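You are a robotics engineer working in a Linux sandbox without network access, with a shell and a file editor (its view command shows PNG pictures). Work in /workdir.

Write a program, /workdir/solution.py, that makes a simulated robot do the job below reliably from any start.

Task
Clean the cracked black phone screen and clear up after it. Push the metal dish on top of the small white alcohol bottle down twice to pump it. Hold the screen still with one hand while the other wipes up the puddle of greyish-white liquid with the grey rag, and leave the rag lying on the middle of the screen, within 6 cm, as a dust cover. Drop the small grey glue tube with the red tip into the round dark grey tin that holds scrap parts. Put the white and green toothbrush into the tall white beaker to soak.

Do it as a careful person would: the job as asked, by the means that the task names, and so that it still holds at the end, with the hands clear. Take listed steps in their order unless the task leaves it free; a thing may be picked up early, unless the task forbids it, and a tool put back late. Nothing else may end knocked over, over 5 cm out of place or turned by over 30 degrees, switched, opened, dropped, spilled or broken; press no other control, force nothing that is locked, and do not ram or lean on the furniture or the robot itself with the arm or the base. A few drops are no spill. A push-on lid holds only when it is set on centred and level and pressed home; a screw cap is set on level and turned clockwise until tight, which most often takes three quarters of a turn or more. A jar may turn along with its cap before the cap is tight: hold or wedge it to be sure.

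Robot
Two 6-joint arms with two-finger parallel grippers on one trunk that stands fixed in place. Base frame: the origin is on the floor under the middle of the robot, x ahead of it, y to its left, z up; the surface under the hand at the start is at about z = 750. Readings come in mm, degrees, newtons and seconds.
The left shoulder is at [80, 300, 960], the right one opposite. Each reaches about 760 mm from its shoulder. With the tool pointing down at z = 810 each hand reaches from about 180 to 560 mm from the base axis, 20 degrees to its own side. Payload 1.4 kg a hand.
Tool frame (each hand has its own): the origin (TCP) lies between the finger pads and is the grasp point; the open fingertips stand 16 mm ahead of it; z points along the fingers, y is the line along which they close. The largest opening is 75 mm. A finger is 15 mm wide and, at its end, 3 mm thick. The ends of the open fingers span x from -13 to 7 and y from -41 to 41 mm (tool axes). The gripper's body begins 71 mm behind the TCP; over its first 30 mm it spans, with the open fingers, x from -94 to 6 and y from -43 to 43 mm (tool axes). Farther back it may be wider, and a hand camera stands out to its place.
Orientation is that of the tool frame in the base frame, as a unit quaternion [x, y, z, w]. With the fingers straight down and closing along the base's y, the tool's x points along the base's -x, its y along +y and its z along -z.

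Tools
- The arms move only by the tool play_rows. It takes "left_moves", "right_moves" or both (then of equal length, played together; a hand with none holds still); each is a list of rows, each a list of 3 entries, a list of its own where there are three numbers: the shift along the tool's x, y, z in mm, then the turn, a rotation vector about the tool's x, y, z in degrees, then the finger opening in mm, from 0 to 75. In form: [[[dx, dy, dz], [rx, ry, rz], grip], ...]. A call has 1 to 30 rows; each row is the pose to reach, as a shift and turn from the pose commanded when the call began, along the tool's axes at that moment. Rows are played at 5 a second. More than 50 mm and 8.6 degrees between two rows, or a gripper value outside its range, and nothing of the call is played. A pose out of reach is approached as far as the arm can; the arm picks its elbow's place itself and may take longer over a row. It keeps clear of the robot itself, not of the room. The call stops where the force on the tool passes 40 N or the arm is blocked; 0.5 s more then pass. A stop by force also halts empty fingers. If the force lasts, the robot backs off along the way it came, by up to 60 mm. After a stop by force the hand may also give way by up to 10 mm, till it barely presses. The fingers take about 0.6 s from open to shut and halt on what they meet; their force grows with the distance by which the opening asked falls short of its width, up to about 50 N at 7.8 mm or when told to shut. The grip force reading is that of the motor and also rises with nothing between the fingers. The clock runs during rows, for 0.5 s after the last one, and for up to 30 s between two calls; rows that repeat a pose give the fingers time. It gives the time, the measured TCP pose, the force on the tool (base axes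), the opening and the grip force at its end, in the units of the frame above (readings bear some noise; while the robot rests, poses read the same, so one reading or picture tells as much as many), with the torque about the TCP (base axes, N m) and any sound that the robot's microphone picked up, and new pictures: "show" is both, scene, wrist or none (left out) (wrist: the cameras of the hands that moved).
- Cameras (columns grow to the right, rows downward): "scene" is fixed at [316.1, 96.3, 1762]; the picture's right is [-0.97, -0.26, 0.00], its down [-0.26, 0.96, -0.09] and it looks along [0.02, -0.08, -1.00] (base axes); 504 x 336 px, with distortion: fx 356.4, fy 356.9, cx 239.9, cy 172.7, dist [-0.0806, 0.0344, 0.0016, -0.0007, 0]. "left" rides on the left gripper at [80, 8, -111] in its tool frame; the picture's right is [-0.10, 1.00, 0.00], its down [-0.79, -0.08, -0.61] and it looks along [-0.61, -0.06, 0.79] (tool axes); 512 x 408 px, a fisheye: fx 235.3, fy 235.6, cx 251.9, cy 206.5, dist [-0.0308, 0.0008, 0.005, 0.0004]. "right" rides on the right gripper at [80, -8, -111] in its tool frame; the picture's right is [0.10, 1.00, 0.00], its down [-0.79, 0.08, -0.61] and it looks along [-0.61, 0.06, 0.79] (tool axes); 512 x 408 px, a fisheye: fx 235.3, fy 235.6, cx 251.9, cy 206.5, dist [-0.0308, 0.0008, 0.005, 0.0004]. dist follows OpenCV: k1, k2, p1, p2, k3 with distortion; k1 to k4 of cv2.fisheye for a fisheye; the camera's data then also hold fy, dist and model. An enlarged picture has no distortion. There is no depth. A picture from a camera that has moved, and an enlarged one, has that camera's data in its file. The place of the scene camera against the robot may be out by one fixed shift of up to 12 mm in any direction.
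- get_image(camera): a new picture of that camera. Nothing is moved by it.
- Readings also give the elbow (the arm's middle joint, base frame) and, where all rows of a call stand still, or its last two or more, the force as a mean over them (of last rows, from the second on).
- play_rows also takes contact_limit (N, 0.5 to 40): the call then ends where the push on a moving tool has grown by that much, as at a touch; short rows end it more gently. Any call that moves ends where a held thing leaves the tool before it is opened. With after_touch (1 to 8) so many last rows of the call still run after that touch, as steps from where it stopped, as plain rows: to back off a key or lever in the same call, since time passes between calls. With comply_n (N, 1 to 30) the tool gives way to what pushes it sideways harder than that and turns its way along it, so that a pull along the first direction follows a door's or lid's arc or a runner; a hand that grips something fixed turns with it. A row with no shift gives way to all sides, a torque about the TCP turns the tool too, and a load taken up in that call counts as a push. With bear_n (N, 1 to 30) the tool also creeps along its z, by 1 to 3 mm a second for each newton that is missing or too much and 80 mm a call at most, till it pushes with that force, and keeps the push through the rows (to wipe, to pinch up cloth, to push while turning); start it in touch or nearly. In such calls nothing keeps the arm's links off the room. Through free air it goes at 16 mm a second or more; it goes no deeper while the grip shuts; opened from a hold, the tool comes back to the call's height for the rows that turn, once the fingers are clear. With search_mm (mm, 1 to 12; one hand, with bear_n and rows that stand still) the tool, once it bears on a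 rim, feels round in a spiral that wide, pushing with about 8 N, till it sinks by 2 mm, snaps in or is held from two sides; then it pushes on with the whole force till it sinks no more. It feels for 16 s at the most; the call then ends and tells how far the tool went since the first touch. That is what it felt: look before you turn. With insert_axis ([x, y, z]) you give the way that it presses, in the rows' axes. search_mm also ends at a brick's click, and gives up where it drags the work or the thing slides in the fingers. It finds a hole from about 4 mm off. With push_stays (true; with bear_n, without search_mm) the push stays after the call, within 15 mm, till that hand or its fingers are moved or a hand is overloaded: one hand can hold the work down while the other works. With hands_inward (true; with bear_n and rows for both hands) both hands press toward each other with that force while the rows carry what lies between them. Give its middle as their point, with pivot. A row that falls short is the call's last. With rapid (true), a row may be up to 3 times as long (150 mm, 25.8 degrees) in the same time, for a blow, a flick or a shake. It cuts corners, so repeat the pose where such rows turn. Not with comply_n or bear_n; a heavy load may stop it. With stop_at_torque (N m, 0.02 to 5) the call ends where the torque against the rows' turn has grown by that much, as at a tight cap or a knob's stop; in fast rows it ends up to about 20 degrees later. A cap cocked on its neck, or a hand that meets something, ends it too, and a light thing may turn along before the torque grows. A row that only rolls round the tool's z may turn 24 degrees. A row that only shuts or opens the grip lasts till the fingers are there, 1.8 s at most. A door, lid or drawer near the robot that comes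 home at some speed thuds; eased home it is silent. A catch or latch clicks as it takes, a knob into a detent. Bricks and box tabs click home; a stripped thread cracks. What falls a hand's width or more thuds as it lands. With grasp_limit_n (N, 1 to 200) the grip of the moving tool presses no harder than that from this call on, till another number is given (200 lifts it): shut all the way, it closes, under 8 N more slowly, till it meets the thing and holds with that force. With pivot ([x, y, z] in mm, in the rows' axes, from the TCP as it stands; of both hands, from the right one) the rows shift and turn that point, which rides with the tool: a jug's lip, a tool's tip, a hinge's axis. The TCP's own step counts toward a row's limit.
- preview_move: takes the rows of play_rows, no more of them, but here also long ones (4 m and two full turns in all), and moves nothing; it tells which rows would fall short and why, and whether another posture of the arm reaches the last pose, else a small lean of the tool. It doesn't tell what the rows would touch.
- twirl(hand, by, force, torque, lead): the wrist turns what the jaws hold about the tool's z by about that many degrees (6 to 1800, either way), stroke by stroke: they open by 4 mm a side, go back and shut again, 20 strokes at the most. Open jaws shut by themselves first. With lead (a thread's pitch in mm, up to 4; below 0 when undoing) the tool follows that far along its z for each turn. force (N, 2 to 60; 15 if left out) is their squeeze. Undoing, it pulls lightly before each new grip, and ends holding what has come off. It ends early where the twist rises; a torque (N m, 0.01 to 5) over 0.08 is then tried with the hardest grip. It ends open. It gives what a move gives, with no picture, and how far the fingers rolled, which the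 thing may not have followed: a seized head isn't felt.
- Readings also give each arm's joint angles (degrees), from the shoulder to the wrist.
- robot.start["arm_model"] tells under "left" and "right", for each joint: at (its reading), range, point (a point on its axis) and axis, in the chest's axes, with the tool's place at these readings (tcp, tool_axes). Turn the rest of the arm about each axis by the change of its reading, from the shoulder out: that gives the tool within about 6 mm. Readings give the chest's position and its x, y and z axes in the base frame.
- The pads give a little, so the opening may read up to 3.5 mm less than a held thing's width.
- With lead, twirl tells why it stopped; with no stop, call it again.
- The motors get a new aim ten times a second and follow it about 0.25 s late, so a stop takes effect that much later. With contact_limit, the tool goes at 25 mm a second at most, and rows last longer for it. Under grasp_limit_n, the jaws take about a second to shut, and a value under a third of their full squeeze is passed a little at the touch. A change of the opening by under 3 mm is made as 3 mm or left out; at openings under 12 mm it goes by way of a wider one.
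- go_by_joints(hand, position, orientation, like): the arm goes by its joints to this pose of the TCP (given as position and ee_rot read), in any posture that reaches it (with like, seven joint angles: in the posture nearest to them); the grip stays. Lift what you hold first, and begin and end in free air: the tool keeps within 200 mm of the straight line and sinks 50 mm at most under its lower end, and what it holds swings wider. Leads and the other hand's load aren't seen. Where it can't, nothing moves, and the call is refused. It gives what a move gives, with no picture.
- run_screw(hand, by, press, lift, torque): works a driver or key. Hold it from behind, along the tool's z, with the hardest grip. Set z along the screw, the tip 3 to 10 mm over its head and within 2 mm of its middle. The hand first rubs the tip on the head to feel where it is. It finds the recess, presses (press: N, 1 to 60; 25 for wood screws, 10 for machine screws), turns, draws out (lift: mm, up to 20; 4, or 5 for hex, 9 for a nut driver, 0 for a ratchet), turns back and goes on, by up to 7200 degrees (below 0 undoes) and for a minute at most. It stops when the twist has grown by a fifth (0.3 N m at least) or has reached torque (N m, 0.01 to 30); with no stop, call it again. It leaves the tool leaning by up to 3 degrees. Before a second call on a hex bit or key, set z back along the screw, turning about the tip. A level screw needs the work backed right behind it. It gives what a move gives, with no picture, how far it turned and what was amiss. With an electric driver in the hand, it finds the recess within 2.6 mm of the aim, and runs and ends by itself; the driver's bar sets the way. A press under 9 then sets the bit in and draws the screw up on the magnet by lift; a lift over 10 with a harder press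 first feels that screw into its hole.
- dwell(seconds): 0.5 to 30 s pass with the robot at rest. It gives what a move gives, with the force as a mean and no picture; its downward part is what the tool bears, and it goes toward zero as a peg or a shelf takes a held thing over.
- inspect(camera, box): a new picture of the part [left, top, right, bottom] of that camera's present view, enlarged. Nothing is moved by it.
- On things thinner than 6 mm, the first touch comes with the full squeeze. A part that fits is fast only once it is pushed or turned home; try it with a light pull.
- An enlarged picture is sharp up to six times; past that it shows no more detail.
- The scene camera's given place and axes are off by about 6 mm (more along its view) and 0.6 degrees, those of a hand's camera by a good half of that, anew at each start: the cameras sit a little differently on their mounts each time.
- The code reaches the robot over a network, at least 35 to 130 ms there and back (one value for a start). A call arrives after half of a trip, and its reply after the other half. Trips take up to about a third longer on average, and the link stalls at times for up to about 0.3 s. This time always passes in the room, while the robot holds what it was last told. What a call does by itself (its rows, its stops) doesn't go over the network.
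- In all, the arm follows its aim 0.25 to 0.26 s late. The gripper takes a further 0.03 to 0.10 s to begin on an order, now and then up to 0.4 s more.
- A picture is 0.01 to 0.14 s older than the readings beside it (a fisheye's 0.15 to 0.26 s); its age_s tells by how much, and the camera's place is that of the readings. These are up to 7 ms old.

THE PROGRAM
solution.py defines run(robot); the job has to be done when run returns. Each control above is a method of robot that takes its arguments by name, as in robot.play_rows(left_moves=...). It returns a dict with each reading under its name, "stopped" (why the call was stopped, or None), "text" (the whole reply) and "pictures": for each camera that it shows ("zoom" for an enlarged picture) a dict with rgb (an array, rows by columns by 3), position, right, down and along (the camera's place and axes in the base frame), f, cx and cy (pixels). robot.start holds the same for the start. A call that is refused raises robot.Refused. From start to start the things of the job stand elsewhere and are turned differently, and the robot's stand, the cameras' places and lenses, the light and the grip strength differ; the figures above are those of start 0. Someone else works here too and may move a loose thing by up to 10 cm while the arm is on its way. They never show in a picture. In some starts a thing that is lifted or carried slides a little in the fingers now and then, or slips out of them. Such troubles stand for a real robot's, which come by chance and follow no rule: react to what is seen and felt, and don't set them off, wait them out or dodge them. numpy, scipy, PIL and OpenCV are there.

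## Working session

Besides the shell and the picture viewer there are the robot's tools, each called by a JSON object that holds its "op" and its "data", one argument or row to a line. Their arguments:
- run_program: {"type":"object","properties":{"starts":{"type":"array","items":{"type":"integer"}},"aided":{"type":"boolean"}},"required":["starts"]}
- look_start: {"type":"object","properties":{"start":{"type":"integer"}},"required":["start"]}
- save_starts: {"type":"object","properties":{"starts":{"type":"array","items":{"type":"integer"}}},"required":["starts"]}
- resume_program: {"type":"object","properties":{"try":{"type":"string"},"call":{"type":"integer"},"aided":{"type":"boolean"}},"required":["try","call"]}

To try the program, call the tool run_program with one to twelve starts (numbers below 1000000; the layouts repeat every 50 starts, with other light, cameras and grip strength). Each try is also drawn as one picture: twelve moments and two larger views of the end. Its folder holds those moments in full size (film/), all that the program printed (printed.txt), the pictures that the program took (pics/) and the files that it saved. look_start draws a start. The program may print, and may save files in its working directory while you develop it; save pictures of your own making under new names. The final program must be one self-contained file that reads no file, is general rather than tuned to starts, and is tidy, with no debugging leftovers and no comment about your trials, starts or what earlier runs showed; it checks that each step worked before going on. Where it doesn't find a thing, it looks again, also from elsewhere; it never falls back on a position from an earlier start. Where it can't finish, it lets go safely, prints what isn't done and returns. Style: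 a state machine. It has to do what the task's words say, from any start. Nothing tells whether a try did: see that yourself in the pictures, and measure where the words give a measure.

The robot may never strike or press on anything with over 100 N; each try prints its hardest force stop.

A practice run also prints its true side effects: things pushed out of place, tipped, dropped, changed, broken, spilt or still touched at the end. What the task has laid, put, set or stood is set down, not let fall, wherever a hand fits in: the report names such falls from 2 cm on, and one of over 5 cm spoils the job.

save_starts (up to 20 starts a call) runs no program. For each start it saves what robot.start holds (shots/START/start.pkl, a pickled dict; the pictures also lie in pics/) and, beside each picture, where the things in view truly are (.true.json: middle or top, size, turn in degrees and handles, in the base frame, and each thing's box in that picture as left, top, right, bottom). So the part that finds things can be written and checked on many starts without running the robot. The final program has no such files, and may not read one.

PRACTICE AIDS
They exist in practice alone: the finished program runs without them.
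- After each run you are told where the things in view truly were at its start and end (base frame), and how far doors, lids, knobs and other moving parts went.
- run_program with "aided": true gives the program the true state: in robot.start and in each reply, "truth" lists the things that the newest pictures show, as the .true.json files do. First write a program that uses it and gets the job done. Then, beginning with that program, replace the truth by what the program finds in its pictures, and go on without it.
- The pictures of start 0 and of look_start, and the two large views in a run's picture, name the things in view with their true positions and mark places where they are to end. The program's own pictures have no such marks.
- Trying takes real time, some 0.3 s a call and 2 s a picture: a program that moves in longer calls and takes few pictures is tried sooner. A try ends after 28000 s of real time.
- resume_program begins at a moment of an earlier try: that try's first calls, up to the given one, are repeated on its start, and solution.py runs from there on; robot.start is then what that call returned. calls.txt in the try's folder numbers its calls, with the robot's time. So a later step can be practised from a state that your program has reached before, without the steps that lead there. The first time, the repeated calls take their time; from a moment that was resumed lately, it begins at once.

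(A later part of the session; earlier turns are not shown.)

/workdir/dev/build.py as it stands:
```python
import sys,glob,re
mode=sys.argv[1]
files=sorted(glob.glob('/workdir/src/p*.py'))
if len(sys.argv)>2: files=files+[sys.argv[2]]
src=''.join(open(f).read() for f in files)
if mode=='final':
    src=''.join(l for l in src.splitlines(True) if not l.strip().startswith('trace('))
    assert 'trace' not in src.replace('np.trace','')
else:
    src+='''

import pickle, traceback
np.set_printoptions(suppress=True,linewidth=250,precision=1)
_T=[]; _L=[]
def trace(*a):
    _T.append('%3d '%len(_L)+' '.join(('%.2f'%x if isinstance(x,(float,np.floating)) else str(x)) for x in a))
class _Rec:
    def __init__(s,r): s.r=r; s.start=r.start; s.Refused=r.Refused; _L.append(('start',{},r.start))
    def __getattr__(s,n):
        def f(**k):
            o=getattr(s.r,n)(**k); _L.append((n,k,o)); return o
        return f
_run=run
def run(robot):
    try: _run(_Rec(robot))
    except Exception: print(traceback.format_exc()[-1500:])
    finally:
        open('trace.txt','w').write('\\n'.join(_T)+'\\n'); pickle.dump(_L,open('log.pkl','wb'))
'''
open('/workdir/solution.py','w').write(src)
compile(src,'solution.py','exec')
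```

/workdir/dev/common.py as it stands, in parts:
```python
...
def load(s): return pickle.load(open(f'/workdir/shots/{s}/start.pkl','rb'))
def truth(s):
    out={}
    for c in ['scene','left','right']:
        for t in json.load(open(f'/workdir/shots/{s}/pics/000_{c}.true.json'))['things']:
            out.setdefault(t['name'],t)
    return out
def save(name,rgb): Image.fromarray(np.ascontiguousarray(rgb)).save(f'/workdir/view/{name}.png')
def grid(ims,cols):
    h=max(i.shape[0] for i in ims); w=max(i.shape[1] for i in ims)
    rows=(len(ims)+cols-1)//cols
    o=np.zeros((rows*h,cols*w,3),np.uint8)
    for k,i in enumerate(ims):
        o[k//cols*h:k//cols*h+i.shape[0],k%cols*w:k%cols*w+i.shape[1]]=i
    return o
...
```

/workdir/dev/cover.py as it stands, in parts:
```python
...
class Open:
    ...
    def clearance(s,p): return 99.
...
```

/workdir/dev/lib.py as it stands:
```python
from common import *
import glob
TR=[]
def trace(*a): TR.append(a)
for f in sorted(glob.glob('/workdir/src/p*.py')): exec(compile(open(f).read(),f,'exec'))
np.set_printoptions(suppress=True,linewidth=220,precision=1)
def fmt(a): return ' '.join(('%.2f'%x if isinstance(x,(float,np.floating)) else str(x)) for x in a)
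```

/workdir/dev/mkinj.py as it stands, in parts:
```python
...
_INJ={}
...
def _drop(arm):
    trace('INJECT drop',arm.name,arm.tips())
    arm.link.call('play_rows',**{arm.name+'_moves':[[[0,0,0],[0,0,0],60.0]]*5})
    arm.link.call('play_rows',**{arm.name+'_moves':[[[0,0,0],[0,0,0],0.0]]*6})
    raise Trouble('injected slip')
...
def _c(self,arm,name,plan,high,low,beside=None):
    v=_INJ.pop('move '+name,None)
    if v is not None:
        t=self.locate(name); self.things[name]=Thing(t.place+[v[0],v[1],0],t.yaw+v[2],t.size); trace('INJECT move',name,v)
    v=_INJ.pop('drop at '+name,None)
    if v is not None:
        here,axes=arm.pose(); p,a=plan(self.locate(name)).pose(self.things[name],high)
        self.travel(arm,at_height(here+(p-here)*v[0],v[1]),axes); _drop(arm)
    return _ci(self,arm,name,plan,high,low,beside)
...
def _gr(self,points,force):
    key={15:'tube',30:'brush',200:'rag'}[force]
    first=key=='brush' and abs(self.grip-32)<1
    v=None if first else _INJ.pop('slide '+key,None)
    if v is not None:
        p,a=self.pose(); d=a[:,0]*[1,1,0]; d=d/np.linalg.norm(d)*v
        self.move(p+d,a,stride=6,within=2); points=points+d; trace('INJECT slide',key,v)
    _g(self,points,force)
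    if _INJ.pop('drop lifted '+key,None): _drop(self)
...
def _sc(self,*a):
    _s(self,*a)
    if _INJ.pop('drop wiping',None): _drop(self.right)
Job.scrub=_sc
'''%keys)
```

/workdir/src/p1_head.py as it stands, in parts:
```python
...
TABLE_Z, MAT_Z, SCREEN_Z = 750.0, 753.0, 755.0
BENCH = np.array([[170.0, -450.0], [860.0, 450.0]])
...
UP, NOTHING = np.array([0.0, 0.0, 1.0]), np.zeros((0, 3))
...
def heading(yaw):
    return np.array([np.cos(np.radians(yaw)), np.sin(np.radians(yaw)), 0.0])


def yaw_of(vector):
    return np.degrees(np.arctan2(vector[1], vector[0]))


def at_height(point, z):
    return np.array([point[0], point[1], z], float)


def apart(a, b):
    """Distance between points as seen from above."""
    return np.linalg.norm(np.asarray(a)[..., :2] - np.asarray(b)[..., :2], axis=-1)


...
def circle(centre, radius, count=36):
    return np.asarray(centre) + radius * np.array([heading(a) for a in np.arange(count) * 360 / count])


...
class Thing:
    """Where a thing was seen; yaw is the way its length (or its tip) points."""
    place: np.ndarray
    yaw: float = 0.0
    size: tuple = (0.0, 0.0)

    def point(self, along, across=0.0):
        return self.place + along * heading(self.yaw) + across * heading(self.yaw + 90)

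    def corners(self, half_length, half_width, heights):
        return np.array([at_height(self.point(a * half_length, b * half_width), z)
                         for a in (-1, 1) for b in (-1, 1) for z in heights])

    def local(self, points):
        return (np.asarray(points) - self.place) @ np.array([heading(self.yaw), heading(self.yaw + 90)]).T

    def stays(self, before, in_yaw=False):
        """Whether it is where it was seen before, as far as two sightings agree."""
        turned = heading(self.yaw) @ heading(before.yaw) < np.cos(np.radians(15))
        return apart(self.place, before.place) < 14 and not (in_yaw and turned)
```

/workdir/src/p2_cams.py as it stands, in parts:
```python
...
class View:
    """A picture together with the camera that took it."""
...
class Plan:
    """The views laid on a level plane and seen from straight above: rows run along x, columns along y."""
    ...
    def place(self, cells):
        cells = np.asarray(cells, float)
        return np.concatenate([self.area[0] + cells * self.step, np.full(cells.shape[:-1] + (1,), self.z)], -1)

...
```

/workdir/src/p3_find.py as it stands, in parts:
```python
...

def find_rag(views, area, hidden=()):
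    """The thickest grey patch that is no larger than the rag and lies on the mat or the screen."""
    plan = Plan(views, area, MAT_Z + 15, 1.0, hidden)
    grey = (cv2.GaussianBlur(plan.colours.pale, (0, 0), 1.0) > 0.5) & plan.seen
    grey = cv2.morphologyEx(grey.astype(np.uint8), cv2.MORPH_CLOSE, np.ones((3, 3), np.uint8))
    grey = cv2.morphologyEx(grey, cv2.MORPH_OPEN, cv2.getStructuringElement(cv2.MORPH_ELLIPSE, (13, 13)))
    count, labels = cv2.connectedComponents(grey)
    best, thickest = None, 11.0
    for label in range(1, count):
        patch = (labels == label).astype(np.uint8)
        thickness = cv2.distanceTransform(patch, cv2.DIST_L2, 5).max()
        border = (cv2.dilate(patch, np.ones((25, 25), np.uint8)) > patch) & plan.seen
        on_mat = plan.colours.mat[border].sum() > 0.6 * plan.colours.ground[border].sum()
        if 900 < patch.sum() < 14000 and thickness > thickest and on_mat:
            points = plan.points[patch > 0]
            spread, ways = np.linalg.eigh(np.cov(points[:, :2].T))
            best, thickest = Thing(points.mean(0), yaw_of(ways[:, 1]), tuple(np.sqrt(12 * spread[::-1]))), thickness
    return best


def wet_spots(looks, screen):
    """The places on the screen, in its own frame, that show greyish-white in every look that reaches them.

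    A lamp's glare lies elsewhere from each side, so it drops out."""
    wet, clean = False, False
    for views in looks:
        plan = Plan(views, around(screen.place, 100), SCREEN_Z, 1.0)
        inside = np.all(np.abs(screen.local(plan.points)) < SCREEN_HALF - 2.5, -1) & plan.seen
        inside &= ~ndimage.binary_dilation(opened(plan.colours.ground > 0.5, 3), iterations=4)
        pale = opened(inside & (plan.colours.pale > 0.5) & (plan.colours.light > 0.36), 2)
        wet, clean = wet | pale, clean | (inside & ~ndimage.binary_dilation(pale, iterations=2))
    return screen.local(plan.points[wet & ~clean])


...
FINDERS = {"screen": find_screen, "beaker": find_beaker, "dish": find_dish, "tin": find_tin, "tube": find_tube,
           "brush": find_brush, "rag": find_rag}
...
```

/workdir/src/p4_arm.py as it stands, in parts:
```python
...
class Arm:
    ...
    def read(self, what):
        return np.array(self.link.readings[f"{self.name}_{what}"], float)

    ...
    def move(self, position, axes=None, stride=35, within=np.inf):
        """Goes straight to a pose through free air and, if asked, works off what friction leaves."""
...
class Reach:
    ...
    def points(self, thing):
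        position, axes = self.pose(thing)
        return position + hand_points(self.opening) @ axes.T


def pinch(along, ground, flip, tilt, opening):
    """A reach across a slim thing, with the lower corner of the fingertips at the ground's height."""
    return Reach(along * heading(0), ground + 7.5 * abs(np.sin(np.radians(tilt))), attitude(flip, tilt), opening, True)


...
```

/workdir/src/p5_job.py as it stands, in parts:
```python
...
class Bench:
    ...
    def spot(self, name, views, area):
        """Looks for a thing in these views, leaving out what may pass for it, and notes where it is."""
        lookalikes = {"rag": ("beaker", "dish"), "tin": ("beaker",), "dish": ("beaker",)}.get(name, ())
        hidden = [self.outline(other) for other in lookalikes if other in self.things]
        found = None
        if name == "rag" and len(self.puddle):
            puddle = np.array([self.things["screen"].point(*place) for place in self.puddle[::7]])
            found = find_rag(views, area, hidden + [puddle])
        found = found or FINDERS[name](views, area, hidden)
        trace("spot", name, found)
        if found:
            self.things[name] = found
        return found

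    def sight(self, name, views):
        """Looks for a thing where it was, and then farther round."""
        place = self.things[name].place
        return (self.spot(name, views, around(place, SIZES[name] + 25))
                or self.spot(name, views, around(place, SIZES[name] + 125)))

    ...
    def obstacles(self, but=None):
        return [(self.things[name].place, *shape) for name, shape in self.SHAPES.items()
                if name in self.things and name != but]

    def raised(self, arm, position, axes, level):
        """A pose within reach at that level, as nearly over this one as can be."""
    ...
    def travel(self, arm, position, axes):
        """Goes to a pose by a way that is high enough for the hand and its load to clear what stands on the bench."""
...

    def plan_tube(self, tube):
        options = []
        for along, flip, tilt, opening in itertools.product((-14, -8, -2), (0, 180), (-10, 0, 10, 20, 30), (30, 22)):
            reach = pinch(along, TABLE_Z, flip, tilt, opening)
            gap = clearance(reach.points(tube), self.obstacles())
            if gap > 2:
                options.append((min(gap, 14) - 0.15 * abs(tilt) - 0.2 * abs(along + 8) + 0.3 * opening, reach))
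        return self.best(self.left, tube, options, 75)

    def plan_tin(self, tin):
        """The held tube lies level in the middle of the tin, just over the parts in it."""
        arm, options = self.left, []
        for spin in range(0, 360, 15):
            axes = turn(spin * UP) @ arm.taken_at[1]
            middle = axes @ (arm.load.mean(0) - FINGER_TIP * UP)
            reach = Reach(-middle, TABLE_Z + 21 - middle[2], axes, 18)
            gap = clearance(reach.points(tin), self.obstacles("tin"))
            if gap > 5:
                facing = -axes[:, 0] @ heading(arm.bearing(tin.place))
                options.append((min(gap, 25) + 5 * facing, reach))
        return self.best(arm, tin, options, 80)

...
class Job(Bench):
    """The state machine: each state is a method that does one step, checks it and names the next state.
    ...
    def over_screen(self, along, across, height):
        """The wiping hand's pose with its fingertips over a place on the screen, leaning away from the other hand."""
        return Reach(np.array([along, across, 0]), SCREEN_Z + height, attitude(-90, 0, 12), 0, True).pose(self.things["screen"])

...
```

View /workdir/view/g1.png

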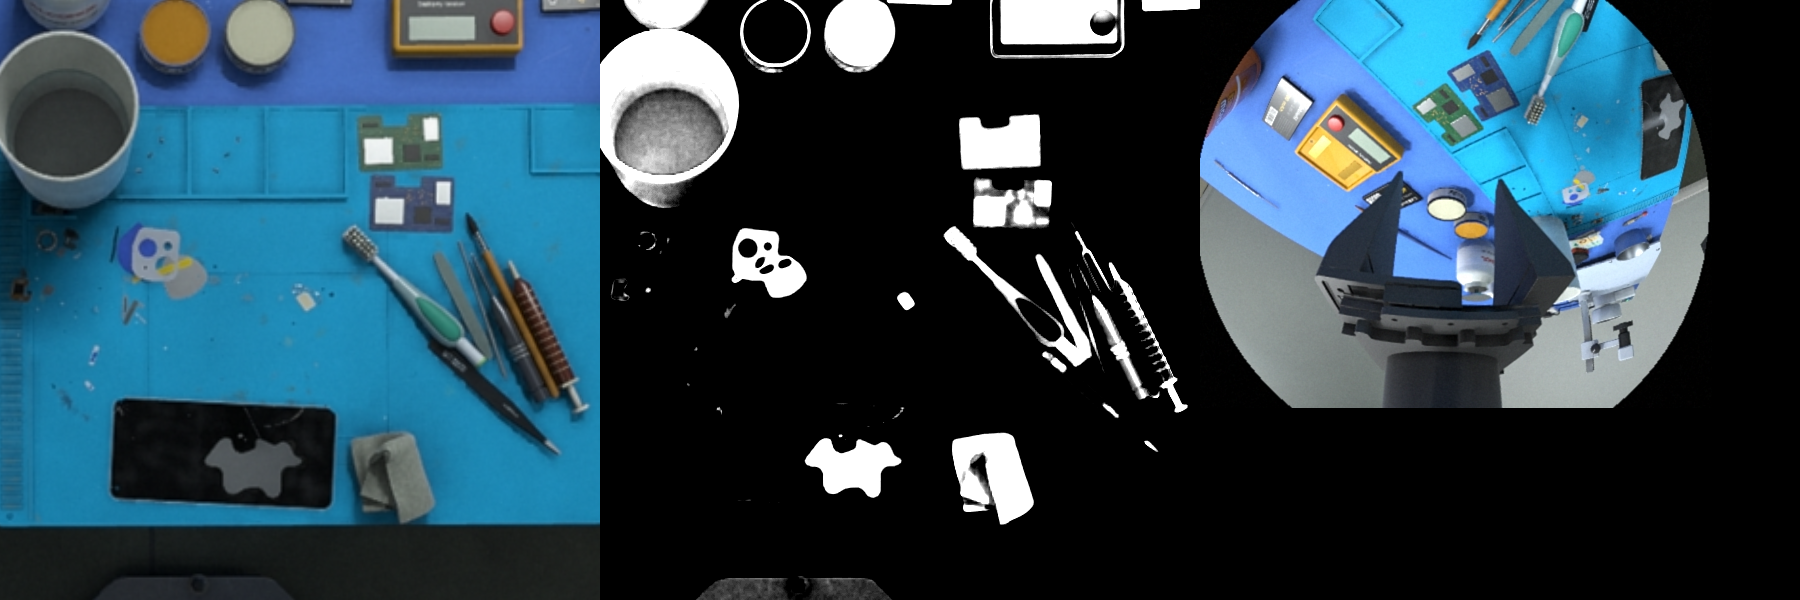

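```bash
cd /workdir/dev; cat > rag2.py <<'EOF'
# cache plans of all clear views and of right-hand pictures over the mat
from lib import *
from multiprocessing import Pool
import re
def go(d):
    L=pickle.load(open(d+'/log.pkl','rb')); out=[]; i=1
    while i<len(L):
        n,k,o=L[i]
        if n=='get_image' and k['camera']=='scene':
            vs=[o['pictures']['scene']]; j=i+1
            while j<len(L) and L[j][0]=='inspect': vs.append(L[j][2]['pictures']['zoom']); j+=1
            out.append((d[-12:],i+1,'scene',vs)); i=j; continue
        if n=='get_image' and k['camera']=='right' and i<110 and o['right_gripper_width']>40:
            out.append((d[-12:],i+1,'right',[o['pictures']['right']]))
        i+=1
    return out
if __name__=='__main__':
    ds=sorted(glob.glob('/workdir/runs/01[4-69]_*'))
    R=sum(map(go,ds),[])
    # keep the first, second and last scene look of a run and all hand looks
    keep=[]
    for d in sorted(set(r[0] for r in R)):
        sc=[r for r in R if r[0]==d and r[2]=='scene']; keep+=sc[:2]+[r for r in R if r[0]==d and r[2]=='right']
    pickle.dump(keep,open('rag.pkl','wb')); print(len(keep))
EOF
python3 rag2.py
cat > rag3.py <<'EOF'
from lib import *
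from multiprocessing import Pool
K=pickle.load(open('rag.pkl','rb'))
def feats(k):
    d,i,cam,ps=K[k]; views=[View(p) for p in ps]
    if cam=='right':
        v=views[0]; r,c=np.indices(v.usable.shape); v.usable[np.hypot(c-v.centre[0],r-v.centre[1])>1.02*v.focal[0]]=0; v.usable[255:]=0
    plan=Plan(views,[[220,-380],[640,220]],768,1.0)
    grey=(cv2.GaussianBlur(plan.colours.pale,(0,0),1.0)>0.5)&plan.seen
    grey=ndimage.binary_fill_holes(cv2.morphologyEx(np.uint8(grey),cv2.MORPH_CLOSE,np.ones((5,5),np.uint8)))
    grey=cv2.morphologyEx(np.uint8(grey),cv2.MORPH_OPEN,cv2.getStructuringElement(cv2.MORPH_ELLIPSE,(13,13)))
    n,labels=cv2.connectedComponents(grey); out=[]
    hsv=cv2.cvtColor(plan.rgb.astype(np.float32)/255,cv2.COLOR_RGB2HSV)
    for l in range(1,n):
        patch=np.uint8(labels==l); dist=cv2.distanceTransform(patch,cv2.DIST_L2,5); th=dist.max()
        border=(cv2.dilate(patch,np.ones((25,25),np.uint8))>patch)&plan.seen
        on_mat=plan.colours.mat[border].sum()>0.6*plan.colours.ground[border].sum()
        if 900<patch.sum()<14000 and th>11 and on_mat:
            core=dist>3; ll=np.log(plan.colours.light[core]+.02); lg=np.log(plan.rgb[core].astype(float)+5)
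            x,y=np.argwhere(patch).mean(0).astype(int)
            crop=np.pad(plan.rgb,((45,45),(45,45),(0,0)))[x:x+90,y:y+90][::-1,::-1].copy()
            out.append((d,i,cam,plan.points[patch>0].mean(0)[:2],patch.sum(),th,np.percentile(hsv[...,1][core],[50,75]),np.percentile(ll,90)-np.percentile(ll,10),np.median(plan.colours.light[core]),np.std(lg[:,1]-(lg[:,0]+lg[:,2])/2),np.std(lg[:,0]-lg[:,2]),crop))
    return out
if __name__=='__main__':
    with Pool(2) as p: R=sum(p.map(feats,range(len(K))),[])
    pickle.dump(R,open('ragf.pkl','wb')); print(len(R))
EOF
time python3 rag3.py; cat > rag4.py <<'EOF'
from common import *
R=pickle.load(open('ragf.pkl','rb'))
R=sorted(R,key=lambda r:(r[2],r[7]))
ims=[]
for r in R[::2]:
    im=r[-1]; cv2.putText(im,'%d t%d'%(r[4],r[5]),(1,9),0,.33,(255,255,0),1); cv2.putText(im,'s%d v%d'%(100*r[6][1],100*r[7]),(1,77),0,.33,(255,255,0),1); cv2.putText(im,'l%d c%d,%d'%(100*r[8],1000*r[9],1000*r[10]),(1,87),0,.33,(255,255,0),1); ims.append(im)
save('g1',grid(ims,18))
EOF
python3 rag4.py
```

```text
Traceback (most recent call last):
  File "/workdir/dev/rag2.py", line 19, in <module>
    R=sum(map(go,ds),[])
  File "/workdir/dev/rag2.py", line 13, in go
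    if n=='get_image' and k['camera']=='right' and i<110 and o['right_gripper_width']>40:
                                                             ~^^^^^^^^^^^^^^^^^^^^^^^
KeyError: 'right_gripper_width'
Traceback (most recent call last):
  File "/workdir/dev/rag3.py", line 3, in <module>
    K=pickle.load(open('rag.pkl','rb'))
                  ~~~~^^^^^^^^^^^^^^^^
FileNotFoundError: [Errno 2] No such file or directory: 'rag.pkl'

real	0m0.545s
user	0m0.706s
sys	0m0.036s
Traceback (most recent call last):
  File "/workdir/dev/rag4.py", line 2, in <module>
    R=pickle.load(open('ragf.pkl','rb'))
                  ~~~~^^^^^^^^^^^^^^^^^
FileNotFoundError: [Errno 2] No such file or directory: 'ragf.pkl'
```

View /workdir/view/g1.png

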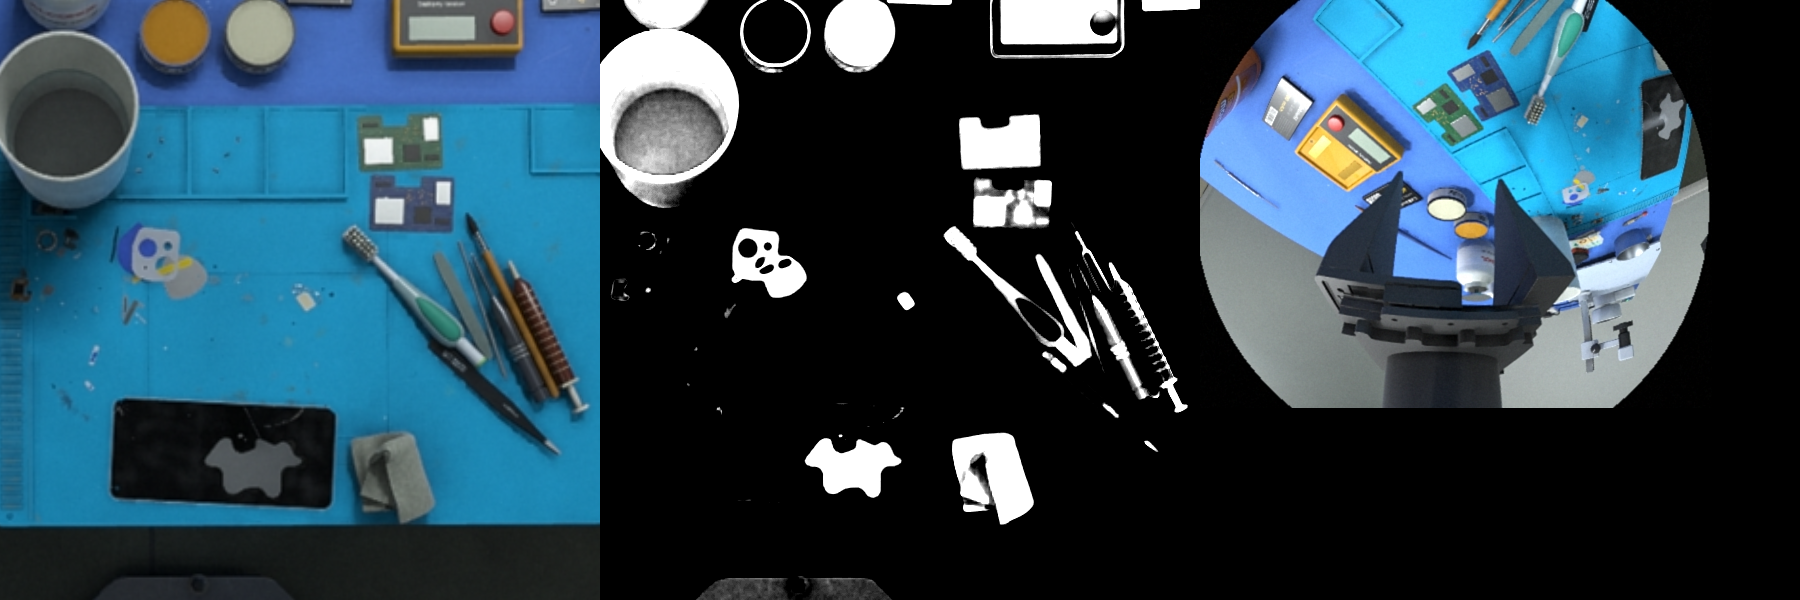

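```bash
cd /workdir/dev; sed -i "s/and o\['right_gripper_width'\]>40/and [x[2]['right_gripper_width'] for x in L[:i] if 'right_gripper_width' in x[2]][-1]>40/" rag2.py; python3 rag2.py && time python3 rag3.py && python3 rag4.py
```

```text
142
417
real	0m7.613s
user	0m12.800s
sys	0m1.781s
```

View /workdir/view/g1.png

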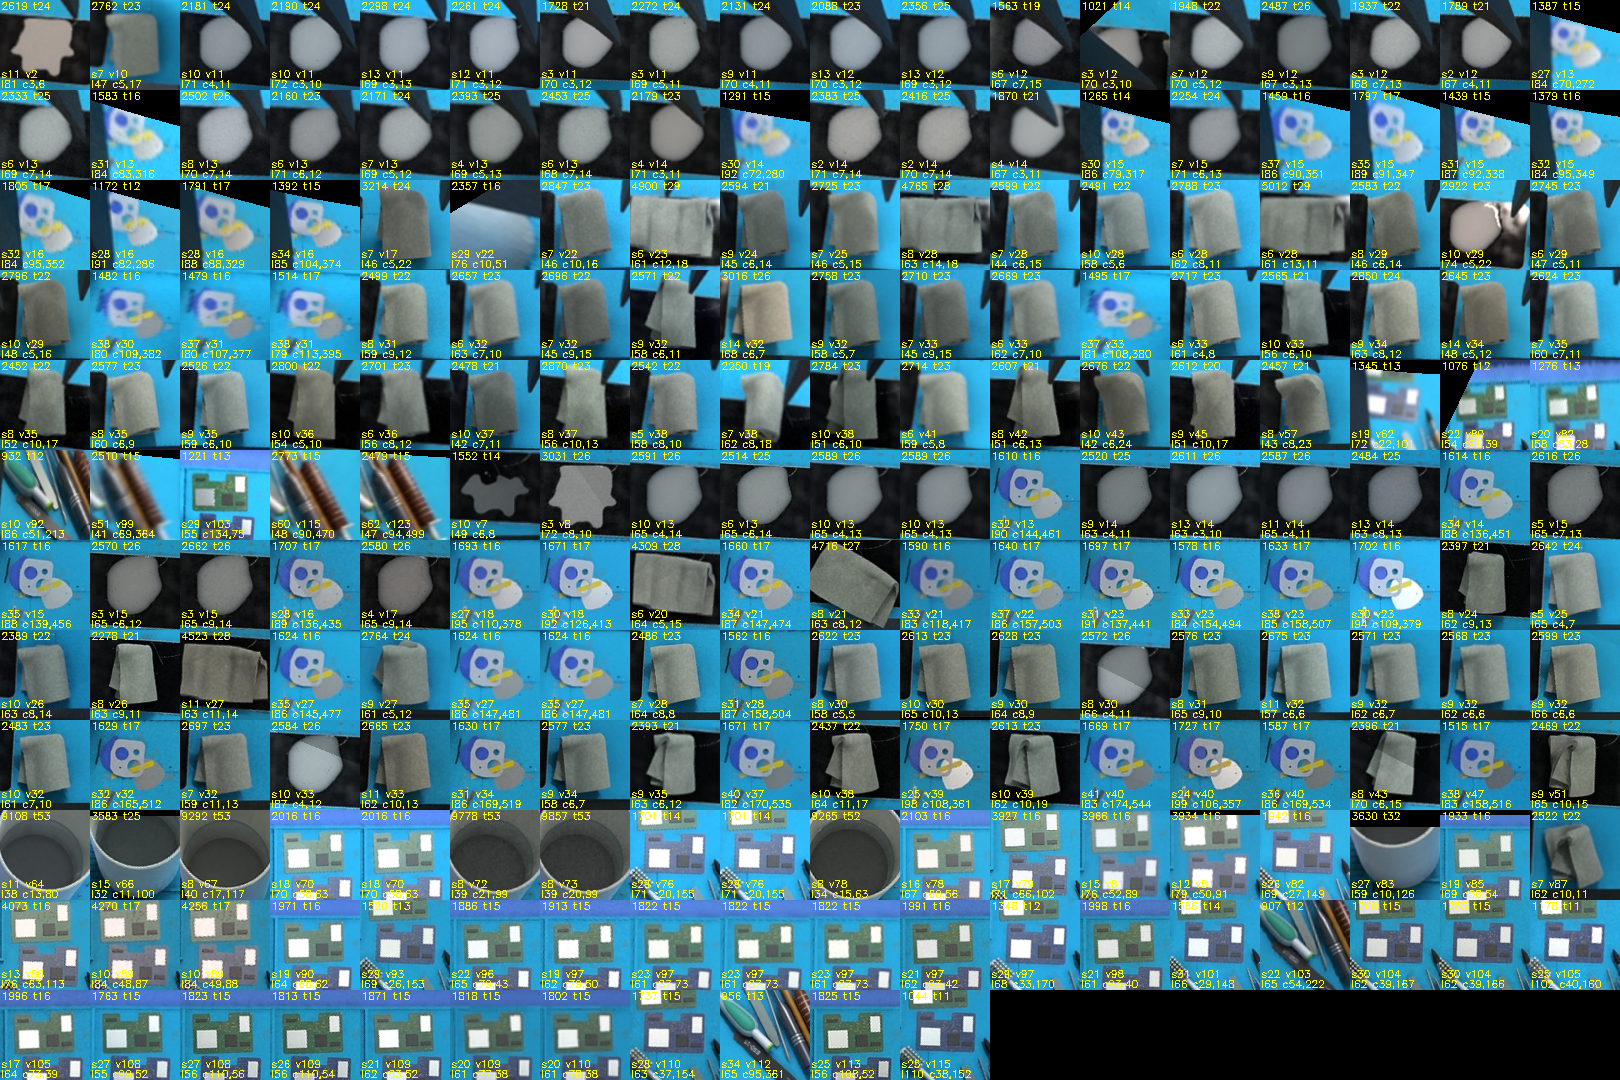

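```bash
cd /workdir/dev; python3 - <<'EOF'
p='/workdir/src/p3_find.py'; s=open(p).read()
old=s[s.index('def find_rag('):s.index('def wet_spots')]
new='''def find_rag(views, area, hidden=()):
    """The thickest patch of one even grey tint that is no larger than the rag and lies on the mat or the screen."""
    plan = Plan(views, area, MAT_Z + 15, 1.0, hidden)
    grey = (cv2.GaussianBlur(plan.colours.pale, (0, 0), 1.0) > 0.5) & plan.seen
    with_folds = ndimage.binary_fill_holes(cv2.morphologyEx(np.uint8(grey), cv2.MORPH_CLOSE, np.ones((5, 5), np.uint8)))
    solid = cv2.morphologyEx(np.uint8(with_folds), cv2.MORPH_OPEN, cv2.getStructuringElement(cv2.MORPH_ELLIPSE, (13, 13)))
    count, labels = cv2.connectedComponents(solid)
    tint = np.log(plan.rgb + 5.0) @ [[-0.5, 1], [1, 0], [-0.5, -1]]
    best, thickest = None, 11.0
    for label in range(1, count):
        patch = np.uint8(labels == label)
        depth = cv2.distanceTransform(patch, cv2.DIST_L2, 5)
        core, border = grey & (depth > 3), (cv2.dilate(patch, np.ones((25, 25), np.uint8)) > patch) & plan.seen
        on_mat = plan.colours.mat[border].sum() > 0.6 * plan.colours.ground[border].sum()
        if 900 < patch.sum() < 14000 and depth.max() > thickest and on_mat and np.hypot(*tint[core].std(0)) < 0.04:
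            points = plan.points[patch > 0]
            best, thickest = Thing(points.mean(0), yaw_of(np.linalg.eigh(np.cov(points[:, :2].T))[1][:, 1])), depth.max()
    return best


'''
s=s.replace(old,new); open(p,'w').write(s)
p='/workdir/src/p1_head.py'; s=open(p).read()
s=s.replace('    size: tuple = (0.0, 0.0)\n',''); open(p,'w').write(s)
p='/workdir/src/p5_job.py'; s=open(p).read()
old=s[s.index('        found = None\n        if name == "rag"'):s.index('        trace("spot"')]
new='''        found = self.spot_rag(views, area, hidden) if name == "rag" else FINDERS[name](views, area, hidden)
'''
s=s.replace(old,new)
s=s.replace('''    def sight(self, name, views):''','''    def spot_rag(self, views, area, hidden):
        """The puddle looks much like the rag, so it counts only if the rag lay on it or shows nowhere else."""
        if not len(self.puddle):
            return find_rag(views, area, hidden)
        puddle = np.array([self.things["screen"].point(*place) for place in self.puddle])
        on_it = area is BENCH or "rag" in self.things and apart(puddle, self.things["rag"].place).min() < 10
        return find_rag(views, area, hidden + [puddle]) or (find_rag(views, area, hidden) if on_it else None)

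    def sight(self, name, views):''')
open(p,'w').write(s)
EOF
grep -n "\.size" /workdir/src/*.py | head; sed -i 's/,t.size)/)/' mkinj.py
cat > rag5.py <<'EOF'
from lib import *
from multiprocessing import Pool
import lib
K=pickle.load(open('rag.pkl','rb'))
def go(k):
    d,i,cam,ps=K[k]; views=[View(p) for p in ps]
    if cam=='right':
        v=views[0]; r,c=np.indices(v.usable.shape); v.usable[np.hypot(c-v.centre[0],r-v.centre[1])>1.02*v.focal[0]]=0; v.usable[255:]=0
    plan=Plan(views,BENCH,768,1.0); hidden=[]; out=[]
    for _ in range(4):
        t=find_rag(views,BENCH,hidden)
        if not t: break
        x,y=(t.place[:2]-BENCH[0]).astype(int); im=np.pad(plan.rgb,((36,36),(36,36),(0,0)))[x:x+72,y:y+72][::-1,::-1].copy()
        cv2.putText(im,'%d%s%d'%(k,cam[0],len(out)),(1,9),0,.33,(255,255,0),1); out.append(im); hidden.append(circle(t.place,48))
    if not out: print('none',k,d,i,cam)
    return out
if __name__=='__main__':
    with Pool(2) as p: R=sum(p.map(go,range(len(K))),[])
    save('g1',grid(R,22))
EOF
python3 rag5.py
```

```text
/workdir/src/p2_cams.py:65:        self.light = light = light / (np.percentile(lit, 70) if lit.size > 50 else 0.8)
none 94 /019_start14 62 right
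none 95 /019_start14 70 right
none 96 /019_start14 78 right
none 97 /019_start14 80 right
none 98 /019_start14 91 right
none 99 /019_start14 99 right
none 100 /019_start14 107 right
none 101 /019_start14 109 right
```

View /workdir/view/g1.png

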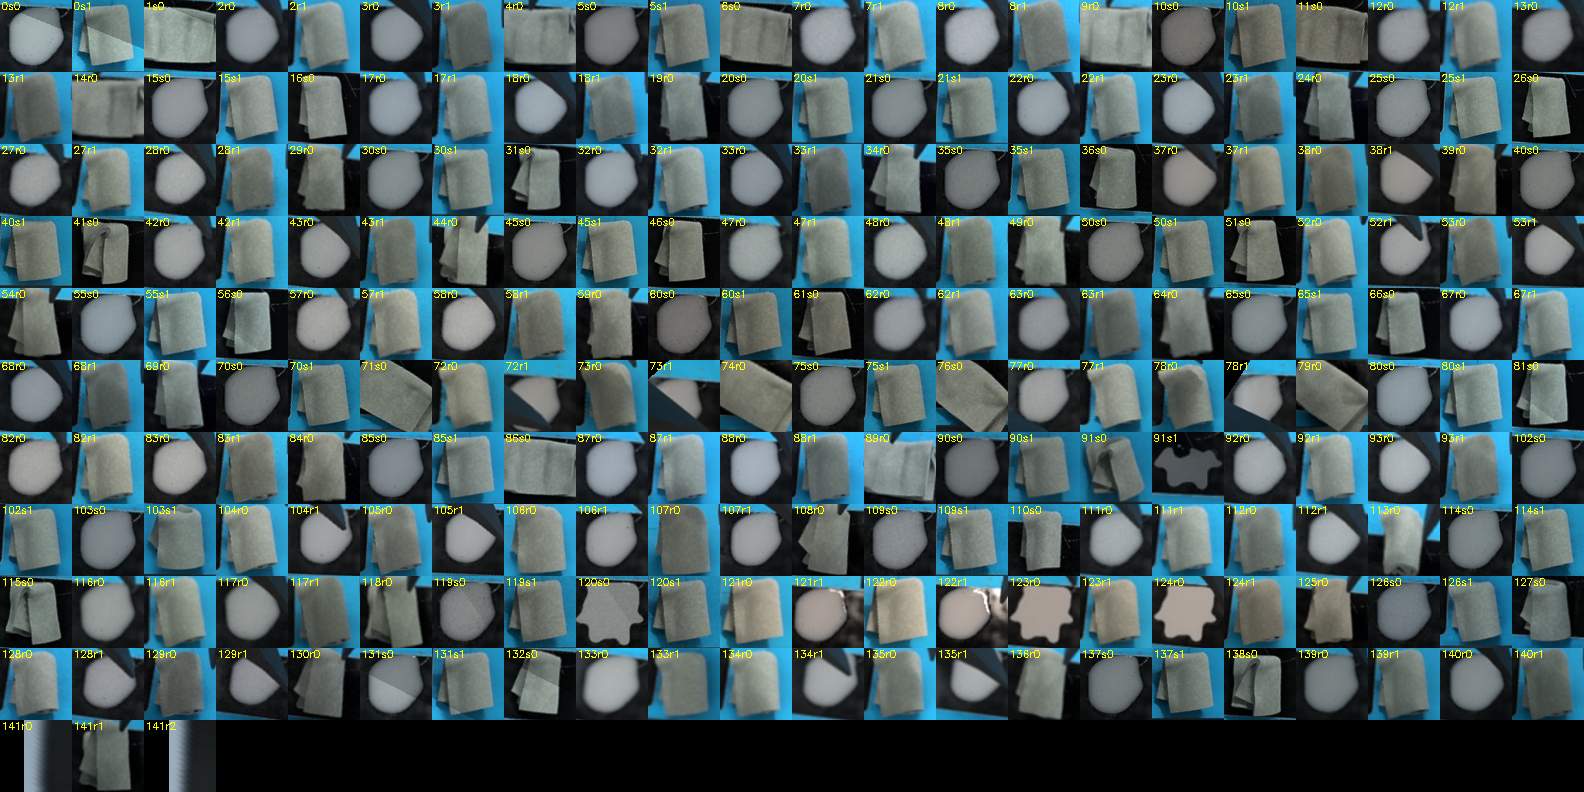

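```bash
cd /workdir/dev; python3 - <<'EOF'
p='/workdir/src/p5_job.py'; s=open(p).read()
old=s[s.index('    def plan_tube('):s.index('    def plan_tin(')]
new='''    def plan_tube(self, tube):
        """Right beside the tin the fingers open less, and their slanting backs may graze it."""
        options = []
        for along, flip, tilt, opening in itertools.product((-20, -14, -8, -2), (0, 180), (-10, 0, 10, 20, 30), (30, 22, 15)):
            reach = pinch(along, TABLE_Z, flip, tilt, opening)
            gap = clearance(reach.points(tube), self.obstacles())
            if gap > -6:
                awkward = 0.15 * abs(tilt) + 0.03 * (along + 8) ** 2 + 0.04 * (30 - opening) ** 2
                options.append((min(gap, 14) + min(gap, 2) - awkward, reach))
        return self.best(self.left, tube, options, 75)

'''
open(p,'w').write(s.replace(old,new))
EOF
cat > tubeplan.py <<'EOF'
from lib import *
import lib
lib.trace=lambda *a:None
class R:
    class Refused(Exception): pass
    start=load(0)
job=Job(R())
for s in range(30):
    T=truth(s); tb=T['small glue tube']; tin=T['scrap tin']; bk=T['waste water beaker']
    key=[k for k in tb if 'turn' in k][0]
    job.things={'tin':Thing(np.array(tin['middle'],float)),'beaker':Thing(np.array(bk['middle'],float))}
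    out=[]
    for fl in (0,180):
        t=Thing(np.array(tb['middle'],float),tb[key]+fl); r=job.plan_tube(t)
        out.append(r and (r.offset[0],r.opening,round(clearance(r.points(t),job.obstacles()))))
    print(s,[tuple(map(int,o)) if o else None for o in out],end='; ')
print()
for dist in (44,47,50,55):
    o=''
    for ang in range(0,360,30):
        job.things={'tin':Thing(np.array([400,185,785.]))}; t=Thing(job.things['tin'].place+dist*heading(ang),ang+90); r=job.plan_tube(t)
        o+=' %s'%(r and (int(r.offset[0]),r.opening,round(clearance(r.points(t),job.obstacles()))),)
    print(dist,o)
EOF
python3 tubeplan.py
```

```text
Traceback (most recent call last):
  File "/workdir/dev/tubeplan.py", line 10, in <module>
    key=[k for k in tb if 'turn' in k][0]
        ~~~~~~~~~~~~~~~~~~~~~~~~~~~~~~^^^
IndexError: list index out of range
```

```bash
cd /workdir/dev; python3 -c "
from common import *
print(truth(0)['small glue tube'])"; sed -i "s/if 'turn' in k/if 'turn' in k or 'yaw' in k/" tubeplan.py; python3 tubeplan.py
```

```text
{'name': 'small glue tube', 'centre': [355.0, 108.0, 754.0], 'size': [56.0, 8.0, 7.0], 'yaw': -4.0, 'tilt': 0, 'foot_top_z': [750.0, 757.0], 'box': [213, 198, 233, 207]}Traceback (most recent call last):
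  File "/workdir/dev/tubeplan.py", line 11, in <module>
    job.things={'tin':Thing(np.array(tin['middle'],float)),'beaker':Thing(np.array(bk['middle'],float))}
                                     ~~~^^^^^^^^^^
KeyError: 'middle'
```

```bash
cd /workdir/dev; sed -i "s/'middle'/'centre'/g" tubeplan.py; python3 tubeplan.py
```

```text
0 [(-8, 30, 14), (-8, 22, 15)]; 1 [(-2, 30, 7), (-14, 30, 10)]; 2 [(-8, 30, 17), (-8, 22, 14)]; 3 [(-8, 30, 14), (-14, 30, 16)]; 4 [(-8, 30, 32), (-8, 30, 32)]; 5 [(-8, 30, 19), (-8, 30, 20)]; 6 [(-14, 30, 11), (-8, 30, 5)]; 7 [(-8, 30, 14), (-8, 30, 21)]; 8 [(-8, 30, 13), (-8, 30, 21)]; 9 [(-8, 30, 13), (-8, 30, 15)]; 10 [(-8, 30, 21), (-8, 30, 28)]; 11 [(-14, 30, 16), (-8, 22, 6)]; 12 [(-2, 30, 15), (-14, 30, 14)]; 13 [(-2, 30, 8), (-8, 30, 14)]; 14 [(-8, 30, 17), (-8, 22, 13)]; 15 [(-8, 30, 14), (-2, 30, 14)]; 16 [(-2, 30, 7), (-20, 30, 14)]; 17 [(-8, 30, 24), (-8, 30, 19)]; 18 [(-8, 30, 20), (-8, 30, 19)]; 19 [(-8, 30, 22), (-8, 30, 38)]; 20 [(-8, 30, 56), (-8, 30, 21)]; 21 [(-8, 30, 6), (-8, 30, 8)]; 22 [(-2, 30, 17), (-14, 30, 17)]; 23 [(-8, 30, 15), (-8, 30, 14)]; 24 [(-2, 22, 12), (-14, 30, 15)]; 25 [(-8, 30, 12), (-8, 30, 12)]; 26 [(-8, 30, 6), (-8, 30, 6)]; 27 [(-2, 30, 13), (-8, 30, 15)]; 28 [(-8, 30, 19), (-2, 30, 16)]; 29 [(-8, 30, 21), (-8, 30, 21)]; 
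44  None None None None None None None None None None None None
47  (-20, 15, -4) (-20, 15, -4) (-20, 15, -4) (-20, 15, -4) (-20, 15, -4) (-20, 15, -4) (-20, 15, -4) (-8, 15, -6) (-8, 15, -6) (-8, 15, -6) (-8, 15, -6) (-20, 15, -4)
50  (-20, 22, -4) (-20, 22, -4) (-20, 22, -4) (-20, 22, -4) (-20, 22, -4) (-20, 22, -4) (-20, 22, -4) (-8, 15, -5) (-8, 15, -5) (-8, 15, -5) (-8, 15, -5) (-20, 22, -4)
55  (-20, 22, 0) (-20, 22, 0) (-20, 22, 0) (-20, 22, 0) (-20, 22, 0) (-20, 22, 0) (-20, 22, 0) (-8, 15, 0) (-8, 15, 0) (-8, 15, 0) (-8, 15, 0) (-20, 22, 0)
```

```bash
cd /workdir/dev; sed -i 's/reach = Reach(-middle, TABLE_Z + 21/reach = Reach(-0.75 * middle, TABLE_Z + 21/' /workdir/src/p5_job.py
python3 - <<'EOF'
s=open('mkinj.py').read()
s=s.replace("self.travel(arm,at_height(here+(p-here)*v[0],v[1]),axes)","self.travel(arm,*self.raised(arm,here+(p-here)*v[0],axes,v[1]))")
s=s.replace("if _INJ.pop('drop wiping',None): _drop(self.right)","""v=_INJ.pop('drop wiping',None)
    if v: self.right.move(*self.over_screen(*v)); _drop(self.right)""")
s=s.replace("Job.scrub=_sc","""Job.scrub=_sc
_h=Job.hold_screen
def _hs(self):
    v=_INJ.pop('drop carrying',None)
    if v: self.right.move(*self.over_screen(*v)); _drop(self.right)
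    return _h(self)
Job.hold_screen=_hs""")
s=s.replace("self.move(p+d,a,stride=6,within=2); points","self.move(p+d+8*UP,a,stride=6); self.move(p+d-2*UP,a,stride=6); points")
open('mkinj.py','w').write(s)
EOF
cat > plan2.txt <<'EOF'
{20:{'drop wiping':(-40,10,45),'drop at tin':(0.25,850),'drop at beaker':(0.5,900)},
 21:{'drop carrying':(-125,0,60),'drop at tin':(0.4,850),'drop at beaker':(0.7,940)},
 23:{'drop carrying':(-45,0,50),'slide tube':-10,'drop at beaker':(0.35,900)},
 24:{'move rag':(80,30,0),'move dish':(-30,-90,0),'drop at tin':(0.33,850)},
 26:{'drop wiping':(-95,0,55),'move brush':(20,90,20)},
 27:{}, 28:{}, 29:{}}
EOF
python3 mkinj.py plan2.txt && python3 build.py dev _inj.py
```

```text
(no output)
```

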